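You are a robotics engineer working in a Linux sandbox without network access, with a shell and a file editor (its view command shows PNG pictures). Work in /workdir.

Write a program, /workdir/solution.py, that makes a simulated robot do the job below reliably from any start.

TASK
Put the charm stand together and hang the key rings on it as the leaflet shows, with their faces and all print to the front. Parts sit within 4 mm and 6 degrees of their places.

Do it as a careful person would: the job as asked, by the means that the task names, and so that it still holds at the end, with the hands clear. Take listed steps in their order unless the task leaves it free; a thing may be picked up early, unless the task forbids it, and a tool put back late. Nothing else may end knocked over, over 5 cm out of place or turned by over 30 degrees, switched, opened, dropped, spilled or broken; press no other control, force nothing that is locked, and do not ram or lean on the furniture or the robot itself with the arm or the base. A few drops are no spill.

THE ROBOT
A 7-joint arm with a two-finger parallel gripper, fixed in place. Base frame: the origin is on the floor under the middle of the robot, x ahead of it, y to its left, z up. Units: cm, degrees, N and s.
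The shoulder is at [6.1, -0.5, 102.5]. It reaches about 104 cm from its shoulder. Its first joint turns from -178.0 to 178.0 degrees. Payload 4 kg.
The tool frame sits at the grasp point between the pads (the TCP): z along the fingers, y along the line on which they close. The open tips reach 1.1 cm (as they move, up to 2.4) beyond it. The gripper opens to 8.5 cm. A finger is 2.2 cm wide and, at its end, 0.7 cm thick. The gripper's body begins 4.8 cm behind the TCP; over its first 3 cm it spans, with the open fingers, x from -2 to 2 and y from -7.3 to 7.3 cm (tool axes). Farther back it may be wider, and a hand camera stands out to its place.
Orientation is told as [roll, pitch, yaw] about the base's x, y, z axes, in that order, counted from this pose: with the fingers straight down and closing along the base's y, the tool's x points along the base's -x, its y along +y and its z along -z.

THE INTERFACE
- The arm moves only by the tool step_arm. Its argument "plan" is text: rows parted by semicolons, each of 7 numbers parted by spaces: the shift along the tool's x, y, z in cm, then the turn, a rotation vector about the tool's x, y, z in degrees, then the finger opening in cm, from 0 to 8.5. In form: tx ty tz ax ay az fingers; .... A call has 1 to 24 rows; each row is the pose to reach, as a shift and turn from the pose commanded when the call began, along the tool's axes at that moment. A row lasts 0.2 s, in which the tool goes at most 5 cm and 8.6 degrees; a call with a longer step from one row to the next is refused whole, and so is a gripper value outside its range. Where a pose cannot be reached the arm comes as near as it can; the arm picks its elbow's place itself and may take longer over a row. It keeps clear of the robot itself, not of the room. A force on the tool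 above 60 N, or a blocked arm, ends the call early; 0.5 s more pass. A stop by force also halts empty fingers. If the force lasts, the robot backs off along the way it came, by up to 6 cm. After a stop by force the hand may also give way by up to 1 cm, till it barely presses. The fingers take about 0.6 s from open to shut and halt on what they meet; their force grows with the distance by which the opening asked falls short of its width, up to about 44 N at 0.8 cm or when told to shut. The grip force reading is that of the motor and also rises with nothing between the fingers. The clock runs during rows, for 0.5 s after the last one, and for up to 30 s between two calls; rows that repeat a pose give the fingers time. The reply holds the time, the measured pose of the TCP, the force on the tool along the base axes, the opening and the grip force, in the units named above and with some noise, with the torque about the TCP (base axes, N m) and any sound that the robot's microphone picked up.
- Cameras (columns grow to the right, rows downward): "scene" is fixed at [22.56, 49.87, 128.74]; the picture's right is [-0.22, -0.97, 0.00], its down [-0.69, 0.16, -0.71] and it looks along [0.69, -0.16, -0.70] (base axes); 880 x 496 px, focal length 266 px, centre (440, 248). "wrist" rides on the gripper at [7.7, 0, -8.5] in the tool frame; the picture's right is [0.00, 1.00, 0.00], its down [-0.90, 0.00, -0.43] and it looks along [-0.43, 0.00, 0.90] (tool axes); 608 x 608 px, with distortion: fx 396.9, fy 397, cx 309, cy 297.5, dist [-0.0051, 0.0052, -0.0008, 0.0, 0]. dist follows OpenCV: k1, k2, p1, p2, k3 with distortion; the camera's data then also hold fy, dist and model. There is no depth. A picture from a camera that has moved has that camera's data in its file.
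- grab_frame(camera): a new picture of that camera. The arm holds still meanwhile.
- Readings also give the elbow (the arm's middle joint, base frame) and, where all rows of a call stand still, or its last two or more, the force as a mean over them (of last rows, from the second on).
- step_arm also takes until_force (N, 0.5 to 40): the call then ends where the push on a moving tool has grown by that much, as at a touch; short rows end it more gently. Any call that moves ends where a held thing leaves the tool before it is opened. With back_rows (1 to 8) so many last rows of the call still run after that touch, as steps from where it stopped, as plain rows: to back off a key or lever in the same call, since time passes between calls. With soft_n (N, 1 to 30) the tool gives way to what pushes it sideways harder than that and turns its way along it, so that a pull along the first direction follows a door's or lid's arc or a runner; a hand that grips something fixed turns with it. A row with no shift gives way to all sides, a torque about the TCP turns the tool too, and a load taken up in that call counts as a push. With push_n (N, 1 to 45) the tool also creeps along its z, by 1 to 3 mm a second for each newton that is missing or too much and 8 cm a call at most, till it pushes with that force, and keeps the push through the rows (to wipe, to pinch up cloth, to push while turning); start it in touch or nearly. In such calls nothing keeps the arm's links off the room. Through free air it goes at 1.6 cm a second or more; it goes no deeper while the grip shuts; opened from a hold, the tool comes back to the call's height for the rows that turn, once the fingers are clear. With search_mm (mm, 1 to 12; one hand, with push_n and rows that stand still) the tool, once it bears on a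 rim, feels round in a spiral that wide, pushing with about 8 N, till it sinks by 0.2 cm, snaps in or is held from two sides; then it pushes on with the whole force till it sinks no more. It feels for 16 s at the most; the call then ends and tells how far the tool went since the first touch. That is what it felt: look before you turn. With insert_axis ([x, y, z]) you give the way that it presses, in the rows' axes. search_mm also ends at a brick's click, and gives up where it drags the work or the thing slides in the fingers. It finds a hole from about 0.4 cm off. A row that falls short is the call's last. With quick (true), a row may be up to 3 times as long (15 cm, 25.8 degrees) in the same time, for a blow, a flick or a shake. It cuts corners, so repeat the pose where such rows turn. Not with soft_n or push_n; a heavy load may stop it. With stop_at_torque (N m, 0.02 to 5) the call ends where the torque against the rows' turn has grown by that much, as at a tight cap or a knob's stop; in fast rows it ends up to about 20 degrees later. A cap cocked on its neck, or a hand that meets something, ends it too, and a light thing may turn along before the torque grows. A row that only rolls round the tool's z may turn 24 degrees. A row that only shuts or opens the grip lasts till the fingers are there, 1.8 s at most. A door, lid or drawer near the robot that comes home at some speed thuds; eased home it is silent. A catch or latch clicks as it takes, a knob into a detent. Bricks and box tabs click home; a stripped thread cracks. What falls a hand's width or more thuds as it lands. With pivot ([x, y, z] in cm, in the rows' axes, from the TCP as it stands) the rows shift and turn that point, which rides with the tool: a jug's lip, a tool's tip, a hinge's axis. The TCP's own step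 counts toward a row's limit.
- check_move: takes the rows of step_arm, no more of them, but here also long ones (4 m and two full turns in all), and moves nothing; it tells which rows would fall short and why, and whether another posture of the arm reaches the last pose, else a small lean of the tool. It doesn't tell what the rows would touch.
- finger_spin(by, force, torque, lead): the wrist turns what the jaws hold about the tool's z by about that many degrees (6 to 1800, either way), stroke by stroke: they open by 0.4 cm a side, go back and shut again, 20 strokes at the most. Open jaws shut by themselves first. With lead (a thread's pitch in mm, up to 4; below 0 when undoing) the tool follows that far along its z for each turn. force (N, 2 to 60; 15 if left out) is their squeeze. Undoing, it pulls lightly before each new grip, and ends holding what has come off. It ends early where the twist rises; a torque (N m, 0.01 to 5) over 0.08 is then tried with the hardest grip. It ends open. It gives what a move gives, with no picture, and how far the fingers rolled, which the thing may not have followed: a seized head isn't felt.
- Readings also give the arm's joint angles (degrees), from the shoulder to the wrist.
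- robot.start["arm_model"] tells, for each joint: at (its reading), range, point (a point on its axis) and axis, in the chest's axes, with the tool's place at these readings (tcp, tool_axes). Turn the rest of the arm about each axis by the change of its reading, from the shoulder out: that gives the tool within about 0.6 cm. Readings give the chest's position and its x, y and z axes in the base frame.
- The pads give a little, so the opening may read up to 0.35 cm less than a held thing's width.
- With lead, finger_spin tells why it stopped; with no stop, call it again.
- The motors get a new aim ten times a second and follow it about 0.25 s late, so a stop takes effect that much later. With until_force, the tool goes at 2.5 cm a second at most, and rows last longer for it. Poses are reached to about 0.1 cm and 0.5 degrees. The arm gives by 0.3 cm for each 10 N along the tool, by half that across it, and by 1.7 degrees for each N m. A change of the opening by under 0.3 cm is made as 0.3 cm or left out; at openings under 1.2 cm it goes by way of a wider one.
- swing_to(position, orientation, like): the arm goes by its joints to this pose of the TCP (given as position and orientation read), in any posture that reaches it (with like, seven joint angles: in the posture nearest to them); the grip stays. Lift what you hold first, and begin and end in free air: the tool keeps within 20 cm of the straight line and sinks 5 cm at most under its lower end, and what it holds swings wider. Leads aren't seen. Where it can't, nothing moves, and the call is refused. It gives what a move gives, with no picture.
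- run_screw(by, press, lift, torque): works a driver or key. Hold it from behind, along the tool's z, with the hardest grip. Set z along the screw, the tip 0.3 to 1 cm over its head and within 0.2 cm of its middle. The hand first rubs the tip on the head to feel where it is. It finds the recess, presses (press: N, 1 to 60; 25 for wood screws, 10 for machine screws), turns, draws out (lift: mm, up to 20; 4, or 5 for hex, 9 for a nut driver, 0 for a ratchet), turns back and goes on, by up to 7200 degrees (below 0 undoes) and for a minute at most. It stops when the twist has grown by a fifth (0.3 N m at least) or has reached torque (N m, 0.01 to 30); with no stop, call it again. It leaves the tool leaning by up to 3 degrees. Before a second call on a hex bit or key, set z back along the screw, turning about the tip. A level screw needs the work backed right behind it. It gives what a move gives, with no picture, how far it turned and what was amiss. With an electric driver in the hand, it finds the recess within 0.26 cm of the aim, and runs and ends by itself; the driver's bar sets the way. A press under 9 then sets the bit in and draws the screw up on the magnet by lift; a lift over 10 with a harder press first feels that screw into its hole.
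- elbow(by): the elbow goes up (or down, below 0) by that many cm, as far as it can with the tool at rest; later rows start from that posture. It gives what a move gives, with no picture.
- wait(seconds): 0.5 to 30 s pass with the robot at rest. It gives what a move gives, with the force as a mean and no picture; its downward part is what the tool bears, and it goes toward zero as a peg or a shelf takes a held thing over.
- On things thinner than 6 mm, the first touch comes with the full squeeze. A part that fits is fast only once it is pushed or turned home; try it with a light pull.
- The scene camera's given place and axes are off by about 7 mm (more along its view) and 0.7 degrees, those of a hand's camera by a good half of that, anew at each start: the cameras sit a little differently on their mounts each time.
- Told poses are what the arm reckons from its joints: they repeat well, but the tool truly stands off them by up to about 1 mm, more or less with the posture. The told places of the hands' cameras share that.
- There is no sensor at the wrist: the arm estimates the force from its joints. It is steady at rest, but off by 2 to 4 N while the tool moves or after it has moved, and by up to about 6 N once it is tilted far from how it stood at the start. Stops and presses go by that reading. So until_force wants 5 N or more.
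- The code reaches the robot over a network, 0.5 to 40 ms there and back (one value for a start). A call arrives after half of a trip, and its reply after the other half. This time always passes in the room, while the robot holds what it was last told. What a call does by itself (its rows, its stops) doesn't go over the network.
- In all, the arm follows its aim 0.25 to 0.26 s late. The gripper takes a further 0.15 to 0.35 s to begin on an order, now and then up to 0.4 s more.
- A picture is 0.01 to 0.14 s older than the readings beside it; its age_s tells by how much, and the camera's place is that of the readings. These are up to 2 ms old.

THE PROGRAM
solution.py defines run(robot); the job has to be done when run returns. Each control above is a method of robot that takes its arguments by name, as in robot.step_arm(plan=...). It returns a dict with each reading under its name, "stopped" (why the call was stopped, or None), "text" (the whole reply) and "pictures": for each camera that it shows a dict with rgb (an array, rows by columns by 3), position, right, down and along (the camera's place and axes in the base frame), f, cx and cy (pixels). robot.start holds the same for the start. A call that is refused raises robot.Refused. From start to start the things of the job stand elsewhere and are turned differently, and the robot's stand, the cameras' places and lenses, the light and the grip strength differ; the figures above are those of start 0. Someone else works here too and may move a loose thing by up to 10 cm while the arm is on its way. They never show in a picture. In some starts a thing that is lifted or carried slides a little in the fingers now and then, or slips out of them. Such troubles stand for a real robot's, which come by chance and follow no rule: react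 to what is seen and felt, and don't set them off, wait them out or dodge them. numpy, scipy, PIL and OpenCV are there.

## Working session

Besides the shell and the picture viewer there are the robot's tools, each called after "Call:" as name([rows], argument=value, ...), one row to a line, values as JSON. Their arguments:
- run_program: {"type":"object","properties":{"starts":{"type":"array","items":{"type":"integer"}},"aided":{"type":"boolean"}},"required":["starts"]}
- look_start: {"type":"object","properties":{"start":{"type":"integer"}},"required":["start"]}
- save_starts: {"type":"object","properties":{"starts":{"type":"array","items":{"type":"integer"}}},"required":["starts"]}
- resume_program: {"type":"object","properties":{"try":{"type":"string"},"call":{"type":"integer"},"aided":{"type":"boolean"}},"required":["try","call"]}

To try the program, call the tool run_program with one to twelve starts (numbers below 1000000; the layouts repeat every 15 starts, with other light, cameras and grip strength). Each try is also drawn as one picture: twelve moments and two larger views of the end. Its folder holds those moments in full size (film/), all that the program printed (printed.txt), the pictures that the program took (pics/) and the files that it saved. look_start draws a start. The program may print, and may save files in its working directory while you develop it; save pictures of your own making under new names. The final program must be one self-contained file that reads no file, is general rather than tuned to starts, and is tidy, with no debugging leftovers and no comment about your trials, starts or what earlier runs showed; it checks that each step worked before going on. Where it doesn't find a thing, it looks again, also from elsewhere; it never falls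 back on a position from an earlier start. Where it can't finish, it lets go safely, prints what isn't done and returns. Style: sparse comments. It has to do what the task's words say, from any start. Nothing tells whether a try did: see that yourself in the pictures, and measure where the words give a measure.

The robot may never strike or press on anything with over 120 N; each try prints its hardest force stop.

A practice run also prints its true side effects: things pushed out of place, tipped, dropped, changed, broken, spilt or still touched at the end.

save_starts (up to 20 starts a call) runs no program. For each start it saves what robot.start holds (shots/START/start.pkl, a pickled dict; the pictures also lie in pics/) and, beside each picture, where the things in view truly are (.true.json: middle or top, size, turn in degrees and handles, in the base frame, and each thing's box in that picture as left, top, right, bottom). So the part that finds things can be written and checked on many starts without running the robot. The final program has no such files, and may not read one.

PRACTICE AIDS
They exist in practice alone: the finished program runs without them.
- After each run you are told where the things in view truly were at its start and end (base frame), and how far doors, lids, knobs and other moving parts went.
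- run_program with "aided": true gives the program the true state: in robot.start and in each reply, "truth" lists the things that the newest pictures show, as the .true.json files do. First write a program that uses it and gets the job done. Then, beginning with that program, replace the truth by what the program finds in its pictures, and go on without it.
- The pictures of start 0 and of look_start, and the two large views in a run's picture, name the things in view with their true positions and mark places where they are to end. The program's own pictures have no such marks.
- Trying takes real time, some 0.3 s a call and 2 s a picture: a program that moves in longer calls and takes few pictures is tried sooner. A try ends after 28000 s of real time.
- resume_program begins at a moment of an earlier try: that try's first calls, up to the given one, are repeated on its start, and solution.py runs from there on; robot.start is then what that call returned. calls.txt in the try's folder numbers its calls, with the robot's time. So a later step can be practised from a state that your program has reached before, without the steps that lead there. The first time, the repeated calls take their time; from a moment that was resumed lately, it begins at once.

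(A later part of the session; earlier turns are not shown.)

```bash
cd /workdir && cat dev/src/a_geom.py dev/src/b_shapes.py
```

```text
"""Builds the charm stand of the leaflet and hangs the key rings on it. Units: cm, degrees, N."""
import contextlib
import copy
import itertools

import cv2
import numpy as np
from scipy import fft, ndimage, sparse
from scipy.sparse.csgraph import dijkstra
from scipy.spatial import ConvexHull, KDTree
from scipy.spatial.transform import Rotation

X, Y, Z = np.eye(3)
TABLE = 74.0


class Trouble(Exception):
    """A step that can't be done."""


# ---------------------------------------------------------------- frames

def turn(vector):
    return cv2.Rodrigues(np.radians(np.asarray(vector, float)))[0]


def turn_of(R):
    return Rotation.from_matrix(R[:3, :3]).as_rotvec(degrees=True)


def turn_between(a, b):
    axis = np.cross(a, b)
    return turn(axis / (norm(axis) + 1e-9) * np.degrees(np.arctan2(norm(axis), a @ b)))


def frame(p=(0, 0, 0), R=None):
    T = np.eye(4)
    T[:3, 3] = p
    if R is not None:
        T[:3, :3] = R
    return T


def shift(x=0.0, y=0.0, z=0.0):
    return frame((x, y, z))


def flat(x, y, yaw, z=TABLE):
    return frame((x, y, z), turn(Z * yaw))


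def nudge(d):
    return frame(d[:3], turn(d[3:6]))


def inv(T):
    return frame(-T[:3, :3].T @ T[:3, 3], T[:3, :3].T)


def carry(T, P):
    return np.asarray(P, float) @ T[:3, :3].T + T[:3, 3]


def gap(A, B):
    """Shift and turn from A to B, in A's axes."""
    D = inv(A) @ B
    return np.r_[D[:3, 3], turn_of(D)]


def yaw_of(T):
    return np.degrees(np.arctan2(T[1, 0], T[0, 0]))


def wrap(a):
    return (a + 180.0) % 360.0 - 180.0


def norm(v):
    return np.linalg.norm(v, axis=-1)


def heading(a):
    return np.array([np.cos(np.radians(a)), np.sin(np.radians(a)), 0.0])


# ---------------------------------------------------------------- shapes

class Shape:
    """Edge samples for fitting to pictures, and boxes for hiding and for clearance.

    A sample has a point P, a tangent T, a darker side D if that is known, and a radius R if it is a wire's side."""

    def __init__(self, pitch=0.3, on_hand=False):
        self.pitch, self.on_hand = pitch, on_hand
        self.P, self.T, self.D = (np.zeros((0, 3)) for _ in range(3))
        self.edge, self.R = np.zeros(0, int), np.zeros(0)
        self.boxes = np.zeros((0, 2, 3))

    def samples(self, P, T, dark=0.0, radius=0.0):
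        self.edge = np.r_[self.edge, np.full(len(P), self.edge[-1] + 1 if len(self.edge) else 0)]
        self.P = np.r_[self.P, P]
        self.T = np.r_[self.T, T + 0 * P]
        self.D = np.r_[self.D, dark + 0 * P]
        self.R = np.r_[self.R, radius + 0 * P[:, 0]]
        return self

    def wire(self, radius):
        """Makes the last edge the middle of a round wire."""
        last = self.edge == self.edge[-1]
        self.R[last] = radius
        return self.samples(self.P[last], self.T[last], radius=-radius)

    def curve(self, points):
        points = np.array(points, float)
        gone = np.r_[0, np.cumsum(norm(np.diff(points, axis=0)))]
        P = np.stack([np.interp(np.arange(0, gone[-1], self.pitch), gone, c) for c in points.T], 1)
        T = np.gradient(P, axis=0)
        return self.samples(P, T / norm(T)[:, None])

    def line(self, a, b, dark=0.0):
        a, b = np.array(a, float), np.array(b, float)
        n = max(3, int(norm(b - a) / self.pitch))
        t = (np.arange(n) + 1.0) / (n + 1)
        return self.samples(a + t[:, None] * (b - a), (b - a) / norm(b - a), dark)

    def rect(self, x, y, z, dark=False):
        c = np.array([(x[0], y[0], z), (x[1], y[0], z), (x[1], y[1], z), (x[0], y[1], z)], float)
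        for a, b in zip(c, np.roll(c, -1, 0)):
            self.line(a, b, np.cross(Z, b - a) / norm(b - a) * dark)
        return self

    def circle(self, centre, r, u=X, v=Y, dark=False):
        a = np.linspace(0, 2 * np.pi, max(12, int(2 * np.pi * r / self.pitch)), endpoint=False)[:, None]
        out = np.cos(a) * u + np.sin(a) * v
        return self.samples(centre + r * out, np.cos(a) * v - np.sin(a) * u, -out * dark)

    def prism(self, outline, u, v, w, half):
        c = np.array([a * u + b * v for a, b in outline])
        for a, b in zip(c, np.roll(c, -1, 0)):
            self.line(a - w * half, a + w * half)
            if norm(b - a) > 0.28:
                self.line(a - w * half, b - w * half).line(a + w * half, b + w * half)
        return self

    def box(self, x, y, z):
        lo_hi = np.sort(np.array([x, y, z], float), axis=1).T
        self.boxes = np.r_[self.boxes, [[lo_hi.mean(0), (lo_hi[1] - lo_hi[0]) / 2]]]
        return self

    @property
    def corners(self):
        return self.boxes[:, None, 0] + self.boxes[:, None, 1] * list(itertools.product((-1, 1), repeat=3))

    @property
    def outline(self):
        """Points all round it."""
        return np.r_[self.corners.reshape(-1, 3), self.P[::6]]

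    @property
    def flanks(self):
        """The lower edges of its first box."""
        (x, y, z), s = self.corners[0, ::7].T, Shape()
        s.boxes = self.boxes
        return s.rect(x, y, z[0])

    @property
    def middle(self):
        return (self.outline.min(0) + self.outline.max(0)) / 2

    @property
    def radius(self):
        return norm(self.outline - self.middle).max()

    def slab(self, x, y, top):
        self.rect((-x, x), (-y, y), top).box((-x, x), (-y, y), (0, top))
        return self


def blocked(eye, P, T, boxes, grow=-0.02):
    """Which points the boxes (in frame T) hide from the eye."""
    Ti = inv(T)
    o = carry(Ti, eye)
    d = carry(Ti, P) - o
    d = np.where(np.abs(d) < 1e-9, 1e-9, d)[:, None]
    a = (boxes[:, 0] - boxes[:, 1] - grow - o) / d
    b = (boxes[:, 0] + boxes[:, 1] + grow - o) / d
    near, far = np.minimum(a, b).max(2), np.maximum(a, b).min(2)
    return ((near < far) & (near < 1) & (far > 0)).any(1)


def box_distance(P, T, boxes):
    q = np.abs(carry(inv(T), P)[..., None, :] - boxes[:, 0]) - boxes[:, 1]
    return (norm(np.maximum(q, 0)) + np.minimum(q.max(-1), 0)).min(-1)


# ---------------------------------------------------------------- the kit
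# Each part has x to the right, y to the back and z up from its foot.

BASE_TOP, SLOT_X, SLOT_Y, RECESS, TAG_SLOT_Y = 2.4, 11.2, 3.0, (6.2, -5.5), -6.6
TAB, STEP_TOP, PANEL_TOP, NOTCH = 1.9, 13.1, 21.9, 1.43
NOTCHES = ((-3.0, STEP_TOP), (1.0, PANEL_TOP), (3.6, PANEL_TOP))
RAIL_TOP, HEADER_TOP, PEGS, PEG_Z = 3.2, 7.8, (-7.5, -2.5, 2.5, 7.5), 2.2
HALF = 0.45
RING_Z, RING_R, HANG = 4.55, 1.22, 0.87
TAG_DEPTH, RECESS_DEPTH, LAP = 1.0, 0.5, 2 * NOTCH
TAG_TOP, DISH_TOP, DISH_R, HOLDER_TOP, PANEL_BLOCK_TOP = 4.2, 2.2, 2.6, 1.5, 2.4
LEAFLET_REST = frame(Z * (TABLE + 0.55), turn(X * -30))
RACK_SLOTS = [(x, y) for y in (-3.0, 3.0) for x in (-9.3, -3.1, 3.1, 9.3)]


def notch(middle, rim, floor):
    side = [(0.65, rim), (0.48, rim + 0.17 * np.sign(floor - rim)), (0.48, floor)]
    return [(middle - d, z) for d, z in side] + [(middle + d, z) for d, z in side[::-1]]


def base_shape():
    s = Shape().slab(13.5, 8.5, BASE_TOP)
    for side in (-1, 1):
        s.rect(side * SLOT_X + np.array([-0.48, 0.48]), (SLOT_Y - 3.52, SLOT_Y + 3.52), BASE_TOP, dark=True)
        s.circle((side * RECESS[0], RECESS[1], BASE_TOP), 2.15, dark=True)
    return s.rect((-2.55, 2.55), (TAG_SLOT_Y - 0.18, TAG_SLOT_Y + 0.18), BASE_TOP, dark=True)


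def panel_shape():
    low, mid, high = (notch(y, top, top - NOTCH) for y, top in NOTCHES)
    outline = [(-5.2, TAB), (-5.2, STEP_TOP), *low, (-0.8, STEP_TOP), (-0.8, PANEL_TOP), *mid, *high,
               (5.2, PANEL_TOP), (5.2, TAB)]
    s = Shape(0.25).prism(outline, Y, Z, X, HALF)
    for (y0, z0), (y1, z1) in zip(outline, outline[1:]):
        if y0 != y1:
            s.box((-HALF, HALF), (y0, y1), (TAB, min(z0, z1)))
    return s.box((-HALF, HALF), (-3.5, 3.5), (0, TAB + 1))


def board_shape(top):
    outline = [(-13, 0), *notch(-SLOT_X, 0, NOTCH), *notch(SLOT_X, 0, NOTCH), (13, 0)]
    s = Shape(0.25).prism(outline + [(13, top), (-13, top)], X, Z, Y, HALF)
    for (x0, z0), (x1, z1) in zip(outline, outline[1:]):
        if x0 != x1:
            s.box((x0, x1), (-HALF, HALF), (max(z0, z1), top))
    return s


def rail_shapes():
    """The rail, and apart from it the edges of its pegs."""
    rail, pegs = board_shape(RAIL_TOP), Shape(0.25).box((-13, 13), (-HALF, HALF), (0, RAIL_TOP))
    for x in PEGS:
        for r, y0, y1 in ((0.225, -0.5, -2.6), (0.4, -2.65, -3.15)):
            pegs.line((x, y0, PEG_Z), (x, y1, PEG_Z)).wire(r)
            rail.box((x - 0.8 * r, x + 0.8 * r), (y0, y1), (PEG_Z - 0.8 * r, PEG_Z + 0.8 * r))
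    return rail, pegs


def board_holder_shape():
    s = Shape().slab(3.5, 8.7, 0.52)
    for y, side in itertools.product((-6, 0, 6), (-1, 1)):
        rib = (-3.5, 3.5), (y + 0.5 * side, y + 1.3 * side)
        s.rect(*rib, 1.62).box(*rib, (0, 1.62))
    return s


def rack_shape():
    s = Shape().slab(12.5, 4.5, HOLDER_TOP)
    for x, y in RACK_SLOTS:
        s.rect((x - 2.1, x + 2.1), (y - 0.51, y + 0.51), HOLDER_TOP, dark=True)
    return s


def tag_shape():
    s = Shape(0.2).prism([(-2.5, 0), (2.5, 0), (2.5, TAG_TOP), (-2.5, TAG_TOP)], X, Z, Y, 0.15)
    return s.box((-2.5, 2.5), (-0.15, 0.15), (0, TAG_TOP))


def dish_shape():
    s = Shape(0.25).circle(Z * DISH_TOP, DISH_R).circle(Z * DISH_TOP, 2.27)
    for x, y in ((2.6, 1.0), (2.3, 1.8), (1.8, 2.3), (1.0, 2.6)):
        s.box((-x, x), (-y, y), (0, DISH_TOP - 0.05))
    return s


def charm_shape(ear):
    s = Shape(0.15).circle(Z * RING_Z, RING_R, X, Z).wire(0.09)
    half = [(0, 0), (0.8, 0.03), (1.3, 0.16), (1.68, 0.42), (1.87, 0.8), (1.92, 1.4), *ear, (0.8, 2.78), (0.2, 2.83)]
    for side in (-1, 1):
        for y in (-0.38, 0.38):
            s.curve([(side * x, y, z) for x, z in half])
        s.line((side * ear[1][0], -0.38, ear[1][1]), (side * ear[1][0], 0.38, ear[1][1]))
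        s.circle((side * 1.45, -0.39, 2.68), 0.21, X, Z).circle((side * 0.82, -0.39, 1.8), 0.16, X, Z, dark=True)
    s.circle((0, -0.39, 1.0), 0.52, 1.18 * X, Z)
    for x, z in ((1.0, (0.05, 2.78)), (1.5, (0.3, 2.78)), (1.85, (0.8, 2.7))):
        s.box((-x, x), (-0.39, 0.39), z)
    for x, z, _ in (RING_R * heading(a) for a in range(0, 181, 45)):
        s.box((x - 0.02, x + 0.02), (-0.02, 0.02), (RING_Z + z - 0.02, RING_Z + z + 0.02))
    return s


def leaflet_shape():
    s = Shape(0.6).line((-21, 0, 0), (21, 0, 0))
    for x in (-21, 21):
        s.line((x, 0, 0), (x, 0, 20))
    for z in (0.9, 13.9):
        s.line((-20.1, 0, z), (20.1, 0, z))
    return s.box((-21, 21), (0.05, 12), (0, 29.7))


def group(members):
    """One shape made of several (shape, frame), all squarely set to it."""
    s = Shape()
    for shape, T in members:
        for e in np.unique(shape.edge):
            i = shape.edge == e
            s.samples(carry(T, shape.P[i]), shape.T[i] @ T[:3, :3].T, shape.D[i] @ T[:3, :3].T, shape.R[i])
        s.boxes = np.r_[s.boxes, np.stack([carry(T, shape.boxes[:, 0]), shape.boxes[:, 1] @ np.abs(T[:3, :3].T)], 1)]
    return s


BASE, PANEL, HEADER, RACK = base_shape(), panel_shape(), board_shape(HEADER_TOP), rack_shape()
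(RAIL, RAIL_PEGS), TAG, DISH, LEAFLET = rail_shapes(), tag_shape(), dish_shape(), leaflet_shape()
CAT = charm_shape([(1.9, 2.1), (1.83, 2.9), (1.68, 3.42)])
BEAR = charm_shape([(1.87, 2.2), (2.0, 2.65), (1.9, 2.98), (1.6, 3.18), (1.25, 3.16), (1.0, 2.98)])
PANEL_BLOCK, TAG_BLOCK = Shape().slab(6.5, 5.0, PANEL_BLOCK_TOP), Shape(0.2).slab(3.5, 1.8, HOLDER_TOP)
BOARD_BLOCK = board_holder_shape()
POT = Shape(0.25).circle(Z * 3.1, 1.7).box((-1.7, 1.7), (-1.0, 1.0), (0, 3.05)).box((-1.0, 1.0), (-1.7, 1.7), (0, 3.05))
PANEL_SEATS = [shift(-3.8, 0, 0.5), shift(3.8, 0, 0.5)]
BOARD_SEATS = [shift(0, y, 0.5) for y in (-6.0, 0.0, 6.0)]
TAG_SEAT = shift(z=0.4)

# Where the leaflet puts the parts, in the base's frame.
PANEL_PLACES = [shift(side * SLOT_X, SLOT_Y, BASE_TOP - TAB) for side in (-1, 1)]
BOARD_PLACES = [shift(0, SLOT_Y + y, BASE_TOP - TAB + top - LAP) for y, top in NOTCHES]
DISH_PLACES = {'pink': shift(-RECESS[0], RECESS[1], BASE_TOP - RECESS_DEPTH),
               'green': shift(RECESS[0], RECESS[1], BASE_TOP - RECESS_DEPTH)}
TAG_PLACE = shift(0, TAG_SLOT_Y, BASE_TOP - TAG_DEPTH)
CHARM_PLACES = [(colour, rail @ shift(x, -1.7, PEG_Z - HANG - RING_Z))
                for rail, row in zip(BOARD_PLACES, (('orange', 'green') * 2, ('blue', 'yellow') * 2))
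                for x, colour in zip(PEGS, row)]


# ---------------------------------------------------------------- the hand

PIXEL_ORIGIN = -0.5


def tip_reach(width):
    """How far the finger tips stand beyond the TCP."""
    return np.sqrt(5.75 ** 2 - (width / 2 - 0.57) ** 2) - 3.3


def finger_balls(width):
    h, e = width / 2, tip_reach(width)
    a = 0.8 * (1 - width / 8.5)
    inner, outer = (h + 0.75, e - 4.45), (h + 2.45, e - 5.1)
    knuckle = (3.06 + 3.15 * np.cos(a) + 0.38 * np.sin(a), -8.35 + 3.15 * np.sin(a) - 0.38 * np.cos(a))
    rods = [((h + 0.36, e - 0.36), (h + 0.7, e - 3.4), 0.36, 0.7, 1.1, 6), (inner, outer, 0.7, 0.6, 1.5, 3),
            ((1.32, -7.75), inner, 0.65, 0.65, 2.0, 6), (outer, knuckle, 0.6, 0.75, 2.0, 6),
            (knuckle, (3.06, -8.35), 0.75, 0.9, 1.5, 3)]
    balls = []
    for p, q, r0, r1, half, count in rods:
        for t in np.linspace(0, 1, count):
            (y, z), r = np.add(p, t * np.subtract(q, p)), r0 + t * (r1 - r0)
            balls += [(x, side * y, z, r) for x in (r - half, 0, half - r) for side in (-1, 1)]
    return np.array(balls)


def body_balls():
    balls = [(0, y, -6.6, 1.9) for y in (-1.5, 0, 1.5)]
    balls += [(x, y, -5.3, 0.55) for x in (-1.2, 1.2) for y in np.linspace(-1.6, 1.6, 5)]
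    balls += [(0, 0, -z, 3.9) for z in np.arange(10.5, 32, 2.5)]
    balls += [(2.6 * np.cos(a), 2.6 * np.sin(a), -9.2, 1.3) for a in np.arange(0, 6.2, np.pi / 4)]
    balls += [(8.2, 0, -9.6, 2.0), (6.0, 0, -11.0, 1.0)]
    balls += [(-4.9, y, z, 1.4) for y in (-0.7, 0.7) for z in (-9.1, -10.8)]
    balls += [(5.7, y, -15.2, 1.8) for y in (-3.4, -1.1, 1.1, 3.4)]
    return np.array(balls)


BODY_BALLS, PAD_BALLS = body_balls(), 36


def hand_balls(width):
    """The hand as spheres (x, y, z, radius) in the tool's frame."""
    return np.r_[finger_balls(width), BODY_BALLS]


def hand_depth(view):
    """For each pixel, how far off the hand is there."""
    depth = np.full(view.rgb.shape[:2], 1e4, np.float32)
    balls = hand_balls(view.width)
    balls = balls[(balls[:, 2] > -10) & (balls[:, 0] < 5)]
    Q = carry(inv(view.cam) @ view.tool, balls[:, :3])
    for q, uv, r in sorted(zip(Q, view.pixels(Q), balls[:, 3]), key=lambda ball: ball[2] - ball[0][2]):
        if q[2] > 2:
            cv2.circle(depth, (int(uv[0]), int(uv[1])), int((r + 0.2) * view.f[0] / q[2]), q[2] - r - 0.5, -1)
    return depth


def pad_shape(width):
    s = Shape(0.15, on_hand=True)
    e = tip_reach(width)
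    for y in (-width / 2, width / 2):
        s.line((0.9, y, e - 0.02), (-0.7, y, e - 0.02), -Z).line((-1.05, y, e - 0.4), (-1.05, y, e - 3.5), X)
    return s
```

```bash
cd /workdir && cat dev/src/e_world.py dev/src/e2_ways.py dev/src/e3_drag.py
```

```text
# ---------------------------------------------------------------- the table and what is on it

def misfit(shape, A, B):
    """Shift of the shape's middle and its turn from frame A to frame B."""
    d = gap(A @ frame(shape.middle), B @ frame(shape.middle))
    return d * (1, 1, 1, 1, 1, shape is not DISH)


class Thing:
    """A shape whose frame is kept relative to what carries it; `place` is where on the base it has been set.

    A part that is `lost` may lie as in one of the `hints`; `missed` lists the grasps that have failed on it."""

    def __init__(self, name, shape, local=None, parent=None, colour=None):
        self.name, self.shape, self.local, self.parent, self.colour = name, shape, local, parent, colour
        self.place, self.lost, self.fallen, self.tint = None, False, False, None
        self.hints, self.missed = [], []

    @property
    def hung(self):
        return self.shape in (CAT, BEAR) and self.place is not None

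    @property
    def T(self):
        return self.local if self.parent is None else self.parent.T @ self.local

    @property
    def root(self):
        return self if self.parent is None else self.parent.root

    @property
    def known(self):
        return self.root.T is not None and not (self.lost and self.hints)

    @property
    def seat(self):
        """Its frame within its root's."""
        return np.eye(4) if self.parent is None else self.parent.seat @ self.local

    def seated(self, slack=0.4):
        d = misfit(self.shape, self.place, self.local)
        return max(norm(d[:2]), d[2], norm(d[3:]) / 13) < slack

    def put(self, T, parent=None):
        self.parent, self.local = parent, T if parent is None else inv(parent.T) @ T


class World:
    def __init__(self):
        self.things = []

    def add(self, *args, **options):
        self.things.append(Thing(*args, **options))
        return self.things[-1]

    def family(self, root):
        return [t for t in self.things if t.root is root]

    def whole(self, root):
        """The shape of a thing with all that it carries and that can't swing."""
        return group([(t.shape, t.seat) for t in self.family(root) if not t.hung])

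    def solids(self, without=()):
        return [(t.T, t.shape.boxes) for t in self.things if t not in without and t.known]


def distances(solids, P, r):
    """How far spheres are from the solids and the table, up to 4 cm."""
    least = np.minimum(P[..., 2] - r - TABLE, 4.0)
    for T, boxes in solids:
        lo, hi = (boxes[:, 0] - boxes[:, 1]).min(0), (boxes[:, 0] + boxes[:, 1]).max(0)
        near = norm(P - carry(T, (lo + hi) / 2)) - r - norm(hi - lo) / 2 < least
        if near.any():
            least[near] = np.minimum(least[near], box_distance(P[near], T, boxes) - (r + 0 * least)[near])
    return least


def clearance(solids, balls, poses):
    """For each pose, the least distance of the spheres, given in the tool's frame."""
    return distances(solids, np.array([carry(T, balls[:, :3]) for T in poses]), balls[:, 3]).min(1)


def path_poses(waypoints, step=1.0):
    poses = [waypoints[0]]
    for A, B in zip(waypoints, waypoints[1:]):
        d = gap(A, B)
        count = int(np.ceil((norm(d[:3]) + 0.25 * norm(d[3:])) / step + 1e-6))
        poses += [A @ nudge(d * (i + 1) / count) for i in range(count)]
    return poses


def raised(T, z):
    """T lifted to that height, and drawn in if the arm's reach asks for it."""
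    T = shift(z=max(0, z - T[2, 3])) @ T
    for _ in range(30):
        wrist = T[:3, 3] - WRIST_BACK * T[:3, 2] - SHOULDER
        if norm(wrist) < REACH[1]:
            break
        T = frame(-heading(bearing(wrist + SHOULDER))) @ T
    return T


def span(poses):
    """The way gone at each pose, a degree counting as a quarter of a centimetre."""
    steps = [gap(A, B) for A, B in zip(poses, poses[1:])]
    return np.cumsum([0] + [norm(d[:3]) + 0.25 * norm(d[3:]) for d in steps])


def halfway(A, B):
    """A tool frame between two; a large turn goes by way of the camera's being uppermost."""
    if norm(gap(A, B)[3:]) < 110:
        return between(A, B, 0.5)
    p = (A[:3, 3] + B[:3, 3]) / 2
    x, y, z = A[:3, 2] + B[:3, 2] + 0.5 * heading(bearing(p))
    return aim(p, np.degrees(np.arctan2(y, x)), np.degrees(np.arctan2(np.hypot(x, y), -z)))


def route(solids, balls, start, goal, margin=2.5):
    """Waypoints from start to goal that keep clear and within reach."""
    options = [[goal]]
    for out, back in itertools.product((0, 7), repeat=2):
        first, last = start @ shift(z=-out), goal @ shift(z=-back)
        for z in np.arange(min(first[2, 3], last[2, 3]), 124, 4):
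            A, B = raised(first, z), raised(last, z)
            middle = halfway(A, B)
            outward = heading(bearing(middle[:3, 3]))
            options += [[first, A, frame(outward * d) @ middle, B, last, goal] for d in (0, -7, 7, -14)]
    ends = 0.8 * clearance(solids, balls, [start, goal]) - 0.05
    reach = min(0, reach_margin(start), reach_margin(goal)) - 0.3
    best = -np.inf, None
    for waypoints in sorted(options, key=lambda option: span([start, *option])[-1]):
        if min(map(reach_margin, path_poses([start, *waypoints], 6))) < reach:
            continue
        poses = path_poses([start, *waypoints], 2)
        gone = span(poses)
        need = np.minimum(margin, np.minimum(ends[0] + 0.15 * gone, ends[1] + 0.15 * (gone[-1] - gone)))
        room = clearance(solids, balls, poses)
        if (room - need).min() >= 0:
            return waypoints
        if room.min() > min(0.5, *ends) - 0.3:
            best = max(best, (np.minimum(room - need, 0).min(), waypoints), key=lambda b: b[0])
    if best[1] is None:
        raise Trouble('there is no clear way for the arm')
    return best[1]


# ---------------------------------------------------------------- ways to take and set a part

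STANDOFF = 7.0
LOOSE = 1.5
FORK = 1.3
RING_PUSH = aim((0, -0.09, RING_Z + 0.7), 90, 60) @ shift(x=-1.05, z=-tip_reach(FORK))


def pinch(point, azimuth, tilt, width, inset):
    """Tool frame whose pads, at that opening, meet `point` at `inset` behind their tips."""
    return aim(point, azimuth, tilt) @ shift(z=inset - tip_reach(width))


def low_pinch(floor, azimuth, tilt, width, inset):
    """A pinch on the z axis whose lowest corner is at `floor`."""
    height = floor + inset * np.cos(np.radians(tilt)) + 0.95 * abs(np.sin(np.radians(tilt)))
    return pinch(Z * height, azimuth, tilt, width, inset)


class Way:
    """A grasp, in the part's frame, and the part's frames on its way in, within that of the site where it is set.

    The hand comes from `standoff` and closes at `take`, which is askew to the grasp where room or reach is short.
    Where the part catches, it is rocked by the `sways`."""

    def __init__(self, grasp, width, play, path, cost, sways=(), take=None, standoff=None):
        self.grasp, self.width, self.opening, self.path, self.cost = grasp, width, width + play, path, cost
        self.sways, self.release = sways, width + (0.9 if len(sways) else 0.35)
        self.doubt = 1.15 if sways is BOARD_SWAYS else 0.35
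        self.take = grasp if take is None else take
        self.standoff = self.take @ shift(z=-STANDOFF) if standoff is None else standoff

    def along(self, path, sways=(), cost=0):
        return Way(self.grasp, self.width, self.opening - self.width, path, self.cost + cost, sways, self.take)

    def taking(self, start):
        standoff, take = start @ self.standoff, start @ self.take
        return [standoff, between(standoff, take, 0.5), take, shift(z=3.5) @ take]

    def setting(self, site):
        placed = [site @ T @ self.grasp for T in self.path]
        return placed + [placed[-1] @ shift(z=-STANDOFF)]

    def room_to_take(self, shape, start, solids):
        """The least of the room and the reach that are left; below 0 if the hand can't do it."""
        taking = self.taking(start)
        reach = min(map(reach_margin, taking))
        if reach < 0:
            return reach - 0.3
        wide, own = hand_balls(self.opening), box_distance(carry(self.grasp, BODY_BALLS[:, :3]), np.eye(4), shape.boxes)
        if (own - BODY_BALLS[:, 3]).min() < 0.3:
            return -1.0
        return min(1.5, reach, clearance(solids, wide[PAD_BALLS:], taking).min(),
                   clearance(solids, wide[:PAD_BALLS], taking).min() * 8 + 1)

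    def room_to_set(self, site, solids):
        setting = self.setting(site)
        reach = min(map(reach_margin, setting))
        if reach < 0:
            return reach - 0.3
        return min(1.5, reach, clearance(solids, hand_balls(self.width + 0.4)[PAD_BALLS:], setting).min())

    def room_to_open(self, site, solids):
        return clearance(solids, hand_balls(self.opening)[:PAD_BALLS], self.setting(site)[-2:]).min() * 8 + 1

    def merit(self, room):
        return room if room < 0 else room / (1 + self.cost)


def figure_eight(along, across, rounds):
    """Rockings of growing width."""
    phase = np.linspace(0, 2 * np.pi, 23)[:, None]
    return [width * (np.sin(phase) * along + np.sin(2 * phase) * across) for width in 0.17 * np.arange(1, rounds + 1)]


PANEL_SWAYS = figure_eight((1, 0, 0, 0, 0, 0), (0, 0.3, 0, 0, 0, 0), 2)
BOARD_SWAYS = figure_eight((1, 0, 0, 0, 0, 0), (0, 0, 0, 0, 0, 4), 6)
SMALL_SWAYS = figure_eight((0, 1, 0, 0, 0, 0), (0.7, 0, 0, 0, 0, 0), 3)


def from_above(grasp, seat, depth):
    hover = shift(z=depth + LOOSE) @ seat
    return [hover @ frame(-4 * grasp[:3, 2]), hover, shift(z=depth + 0.3) @ seat, seat]


def straight_down(seat):
    return [shift(z=z) @ seat for z in (5, 3.5, 1.3, 0)]


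def heel_first(grasp, seat):
    """The tab's far corner dips into the slot and slides to its end; then the panel comes upright."""
    steps = [(-0.4, TAB + 0.3, 6), (-0.4, TAB - 0.45, 6), (0.12, TAB - 0.45, 6), (0.06, TAB - 0.55, 0)]
    tipped = [seat @ frame((0, 3.5 + y, z), turn(X * -tip)) @ shift(y=-3.5) for y, z, tip in steps]
    return from_above(grasp, seat, TAB)[:2] + tipped + [seat]


def onto_peg(seat, lean):
    """The ring passes the peg's head on its axis, and then sinks onto it; it leans about where it will bear."""
    steps = [(-5.5, 0.2, HANG + 1.0), (-2.4, 0.2, HANG), (-0.45, 0.15, HANG), (-0.45, 0.05, 0.05)]
    bearing_z = RING_Z + RING_R
    return [seat @ frame((x, y, bearing_z + z), turn(X * lean)) @ shift(z=-bearing_z) for y, x, z in steps]


def edge_on(tilt):
    """A cost for grasps in which the camera sees little of a flat part's faces."""
    return max(0, 1 - abs(tilt - 37) / 19)


def ways(shape, seat):
    """Ways for a part that stands upright."""
    if shape is PANEL:
        for (tilt, height), askew in itertools.product(((50, 7.5), (60, 8.5), (40, 10.5)), range(-8, 9, 2)):
            grasp, cost = pinch((0, -3.0, height), 90, tilt, 2 * HALF, 1.3), abs(tilt - 50) / 40 + askew ** 2
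            yield Way(grasp, 2 * HALF, 2.0, heel_first(grasp, seat), cost, PANEL_SWAYS, grasp @ frame(R=turn(X * askew)))
    elif shape in (RAIL, HEADER):
        floors = (1.35, 1.8) if shape is RAIL else (HEADER_TOP - 3.0, HEADER_TOP - 2.1)
        for azimuth, tilt, floor in itertools.product((0, 180), (10, 18, 26, 34, 42, 50), floors):
            grasp, cost = low_pinch(floor, azimuth, tilt, 2 * HALF, 1.0), abs(tilt - 28) / 40 + 3 * (floor > floors[0])
            yield Way(grasp, 2 * HALF, 1.2, from_above(grasp, seat, LAP), cost, BOARD_SWAYS)
    elif shape is TAG:
        for tilt in (56, 50, 22, 40):
            grasp = low_pinch(2.1, 90, tilt, 5.0, 1.0)
            yield Way(grasp, 5.0, 1.4, from_above(grasp, seat, TAG_DEPTH), edge_on(tilt), SMALL_SWAYS)
    elif shape is DISH:
        for tilt, azimuth, spin in itertools.product((25, 35, 45, 55, 65), range(-75, 91, 15), range(30, 121, 15)):
            grasp = low_pinch(RECESS_DEPTH + 0.3, azimuth, tilt, 2 * DISH_R, 0.7)
            path = from_above(grasp, seat @ frame(R=turn(Z * (spin - azimuth))), RECESS_DEPTH)
            cost = abs(tilt - 33) / 40 + abs(spin - 80) / 100 + abs(azimuth - 10) / 300
            yield Way(grasp, 2 * DISH_R, 1.6, path, cost, SMALL_SWAYS)
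    else:
        for tilt, hanging in itertools.product((56, 50, 45, 28, 24, 20, 17, 14, 11, 8), (42, 36, 30)):
            width, floor = (3.77, 1.3) if shape is CAT else (4.03, 1.4)
            grasp, lean = shift(y=-0.25) @ low_pinch(floor, 90, tilt, width, 0.6), max(0, hanging - tilt)
            yield Way(grasp, width, 1.0, onto_peg(seat, lean), lean / 30 + edge_on(tilt), standoff=shift(z=6) @ grasp)


# ---------------------------------------------------------------- ways for a part that has fallen

def axes_of(y, z):
    return np.c_[np.cross(y, z), y, z]


def pinch_sites(shape):
    """Where the finger tips may go: the deepest point, the line of closing, the side they come from, and the width."""
    if shape is RAIL:
        yield (0, -1.8, PEG_Z), X, -Y, 5.8
    for side in (-1, 1):
        if shape is PANEL:
            yield from [((-side * HALF, 2.2, z), Y, side * X, 6.0) for z in (15.0, 18.0)]
        elif shape in (RAIL, HEADER):
            top = 2 * shape.middle[2]
            for x in (0, -5, 5, -9.5, 9.5) + (-2, 2) * (shape is HEADER):
                yield (x, -side * HALF, top / 2), Z, side * Y, top
                yield (x, 0, top / 2 + side * (top / 2 - 1.8)), Y, side * Z, 2 * HALF
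            yield from [((side * 11.3, 0, z), Y, side * X, 2 * HALF) for z in ((1.6,) if shape is RAIL else (1.2, 3.9, 6.6))]
        elif shape is DISH:
            yield from [(Z * (0.8 if side > 0 else DISH_TOP), heading(a), side * Z, 2 * DISH_R) for a in range(0, 180, 30)]
        elif shape is TAG:
            yield (0, -side * 0.15, 2.7), X, side * Y, 5.0
        else:
            yield (0, -side * 0.39, 1.7), X, side * Y, 3.82


def holds(shape):
    """Ways to take a part that lies anyhow. A board taken by its faces may roll as the fingers close."""
    for point, closing, side, width in pinch_sites(shape):
        site = frame(point, axes_of(closing, side))
        lever = abs(point[0]) if shape in (RAIL, HEADER) else 0.3 * point[2] if shape is PANEL else 0
        rolls = (0, -13, 13, -26, 26) if shape is RAIL and side[2] else (0,)
        for azimuth, lean, roll in itertools.product((0, 180), (-45, -30, -15, 0, 15, 25, 35, 45, 55), rolls):
            grasp = low_pinch(0.08, azimuth, lean, width, 0.7)
            take = site @ frame(0.9 * Z, turn(X * roll)) @ shift(z=-0.9) @ grasp
            play, cost = min(1.2 + abs(roll) / 40, 8.5 - width), abs(lean) / 60 + lever / 4 + (roll / 15) ** 2
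            yield Way(site @ grasp, width, play, [], cost, take=take)


def ways_from_fallen(shape, seat):
    """Ways that take a part as it lies, straight to its seat."""
    for hold in holds(shape):
        grasp = hold.grasp
        from_front = grasp[1, 2] > 0 and grasp[2, 2] < 0 and grasp[2, 0] < 0
        if shape is PANEL and grasp[2, 2] <= 0:
            yield hold.along(heel_first(grasp, seat), PANEL_SWAYS)
        elif shape in (RAIL, HEADER) and hold.width < 1 and grasp[2, 2] < -0.5 and abs(grasp[0, 3]) < 7:
            yield hold.along(from_above(grasp, seat, LAP), BOARD_SWAYS, 1)
        elif shape is TAG and from_front:
            yield hold.along(from_above(grasp, seat, TAG_DEPTH), SMALL_SWAYS)
        elif shape in (CAT, BEAR) and from_front:
            yield hold.along(onto_peg(seat, 0), cost=abs(grasp[1, 2] - 0.8))


def rests(shape):
    """Frames in which a part is let go so that it comes to lie better, and how it then lies; the best come first.

    Panels go on the base, rails and the header on top of the panels, small parts on the panels' holder."""
    if shape is PANEL:
        yield [(frame((9.5, 0, BASE_TOP + HALF), axes_of(side * Y, -X)),) * 2 for side in (-1, 1)]
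    elif shape in (RAIL, HEADER):
        y, z = (1.0, 0.0) if shape is RAIL else (1.7, RAIL_TOP - LAP)
        middle = (-1.0, SLOT_Y + y, BASE_TOP - TAB + PANEL_TOP + HALF + z)
        for back, top in ((Z, -Y), (-Z, -Y), (-Z, Y), (Z, Y)):
            yield [(frame(middle, axes_of(back, top)) @ shift(z=-shape.middle[2]),) * 2]
    else:
        def tipped(spin, tilt, yaw):
            T = frame(R=turn(Z * yaw)) @ frame(2.5 * Y * (shape is not DISH), turn(X * tilt) @ turn(Z * spin))
            return shift(z=PANEL_BLOCK_TOP - carry(T, shape.outline)[:, 2].min()) @ T

        if shape is DISH:
            yield [(tipped(spin, 0, 0),) * 2 for spin in range(0, 360, 30)]
            yield [(tipped(spin, -50, 0), tipped(spin, 0, 0)) for spin in range(0, 360, 30)]
        else:
            for spin, tilt in ((180, 90), (180, 60), (180, 35), (180, 22), (0, 90)):
                yield [(tipped(spin, tilt, yaw), tipped(spin, 90, yaw)) for yaw in (0, -30, 30)]


# ---------------------------------------------------------------- sliding the base round
# One finger goes into a slot, the other outside the base's end.

WALL, WALL_OPENING, WALL_DEPTH = 1.82, 2.5, 0.55
WALL_GRASPS = [pinch((end * (13.5 - WALL / 2), 2.5, BASE_TOP), azimuth, 10, WALL, WALL_DEPTH)
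               for end in (-1, 1) for azimuth in (90, -90)]


class Slides:
    """The cheapest ways to slide the base to each place (yaw, x, y) of a grid round where it is."""

    def __init__(self, base, solids):
        self.solids, self.maps, self.middle = solids, {}, base[:2, 3]
        span = np.arange(-15.0, 15.1)
        self.places = np.stack(np.meshgrid(yaw_of(base) + np.arange(0, 360, 5), base[0, 3] + span, base[1, 3] + span,
                                           indexing='ij'), -1)
        feet = [carry(T, boxes[:, 0] + boxes[:, 1] * (x, y, -1)) for T, boxes in [*solids, (base, BASE.boxes)]
                for x in (-1, 1) for y in (-1, 1)]
        self.fence = ConvexHull(np.concatenate(feet)[:, :2]).equations
        self.room = self.base_room(self.places)
        self.start = (0, len(span) // 2, len(span) // 2)
        self.least = min(0.7, self.room[self.start] - 0.05)
        toll = np.array([self.toll(self.places, grasp, self.room) for grasp in WALL_GRASPS])
        node = np.arange(toll.size).reshape(toll.shape)
        links = [(node, np.roll(node, 1, 1), 1.3)] + [(node, np.roll(node, k, 0), 0) for k in (1, 2)]
        links += [(node[:, :, 1:], node[:, :, :-1], 1), (node[..., 1:], node[..., :-1], 1),
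                  (node[:, :, 1:, 1:], node[:, :, :-1, :-1], 1.4), (node[:, :, 1:, :-1], node[:, :, :-1, 1:], 1.4)]
        edges = []
        for a, b, length in links:
            both = toll.flat[a.ravel()] + toll.flat[b.ravel()]
            cost = both * length / 2 if length else both + 30
            edges.append(np.c_[a.ravel(), b.ravel(), cost][np.isfinite(cost)])
        a, b, cost = np.concatenate(edges).T
        graph = sparse.csr_matrix((cost, (a.astype(int), b.astype(int))), (toll.size, toll.size))
        cost, self.before, _ = dijkstra(graph, False, node[(slice(None), *self.start)], True, min_only=True)
        self.costs = cost.reshape(toll.shape)

    @staticmethod
    def spot(places, p):
        """Where a point of the base comes to, as x + iy."""
        return places[..., 1] + 1j * places[..., 2] + np.exp(1j * np.radians(places[..., 0])) * (p[0] + 1j * p[1])

    def distance(self, places, p):
        level = round(p[2])
        if level not in self.maps:
            grid = self.middle + np.moveaxis(np.mgrid[-45:45:0.4, -45:45:0.4], 0, -1)
            P = np.dstack([grid, np.full(grid.shape[:2], TABLE + level)])
            self.maps[level] = np.min([box_distance(P, T, boxes) for T, boxes in self.solids], 0)
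            if level <= 1:
                inside = -(grid @ self.fence[:, :2].T + self.fence[:, 2]).max(2)
                self.maps[level] = np.minimum(self.maps[level], inside + 4)
        at = (self.spot(places, p) - self.middle @ (1, 1j) + 45.2 + 45.2j) / 0.4
        return self.maps[level][at.real.astype(int).clip(0, 224), at.imag.astype(int).clip(0, 224)]

    def base_room(self, places):
        rim = [(x, y, 1) for x in np.linspace(-13.5, 13.5, 19) for y in (-8.5, 8.5)]
        rim += [(x, y, 1) for x in (-13.5, 13.5) for y in np.linspace(-7, 7, 10)]
        return np.min([self.distance(places, p) for p in rim], 0)

    def toll(self, places, grasp, room):
        """The cost of a centimetre there with that grasp; infinite where it can't be."""
        balls = [(0, y, z, r) for z, side, r in ((0.5, 1.8, 1.2), (-3, 3.5, 1.8), (-6.5, 5, 2.1)) for y in (-side, side)]
        balls += [(0, 0, -z, 4) for z in (10, 14, 18, 22)] + [(8.2, 0, -9.6, 2), (-4.9, 0, -10, 2), (5.7, 0, -15, 5)]
        hand = np.min([self.distance(places, carry(grasp, b[:3])) - b[3] for b in balls], 0)
        wrist = self.spot(places, carry(grasp, -WRIST_BACK * Z)) - SHOULDER[:2] @ (1, 1j)
        facing = self.spot(places * (1, 0, 0), grasp[:3, 0])
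        free = (room > self.least) & (hand > 0.6) & (np.abs(wrist) < REACH[1] - 1)
        free &= np.abs(np.angle(facing / wrist, deg=True)) < 140
        return np.where(free, 1 + (2 / np.maximum(np.minimum(room, hand), 0.4)) ** 2, np.inf)

    def goals(self, count):
        """Grid indices of places with the front half to the robot, from where the top can be reached."""
        radial = self.spot(self.places, (0, 0)) - SHOULDER[:2] @ (1, 1j)
        skew = wrap(self.places[..., 0] + 90 - np.angle(radial, deg=True))
        top = self.spot(self.places, (-22, 6.6)) - SHOULDER[:2] @ (1, 1j)
        cost = 0.15 * self.costs.min(0) + ((skew - 38) / 6) ** 2 + np.maximum(np.abs(top) - 62, 0) ** 2
        cost += 8 * np.maximum(2.5 - self.room, 0) + np.maximum(58 - np.abs(radial), 0) ** 2
        for _ in range(count):
            best = np.unravel_index(cost.argmin(), cost.shape)
            if np.isfinite(cost[best]):
                yield best
                d = self.places - self.places[best]
                cost[np.hypot(norm(d[..., 1:]), wrap(d[..., 0]) / 3) < 3.5] = np.inf

    def frame(self, index):
        yaw, x, y = self.places[index]
        return flat(x, y, yaw)

    def legs(self, goal):
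        """For each grasp on the way to the goal: that grasp and the base's frames."""
        nodes = [np.ravel_multi_index((self.costs[(slice(None), *goal)].argmin(), *goal), self.costs.shape)]
        while self.before[nodes[0]] >= 0:
            nodes.insert(0, self.before[nodes[0]])
        legs = []
        for mode, cells in itertools.groupby(zip(*np.unravel_index(nodes, self.costs.shape)), lambda cell: cell[0]):
            path = np.array([self.places[cell[1:]] for cell in cells])
            path[:, 0] = np.unwrap(path[:, 0], period=360)
            for _ in range(3):
                path[1:-1] = (path[:-2] + 2 * path[1:-1] + path[2:]) / 4
            if len(path) > 1:
                legs.append((WALL_GRASPS[mode], [flat(x, y, yaw) for yaw, x, y in path]))
        return legs
```

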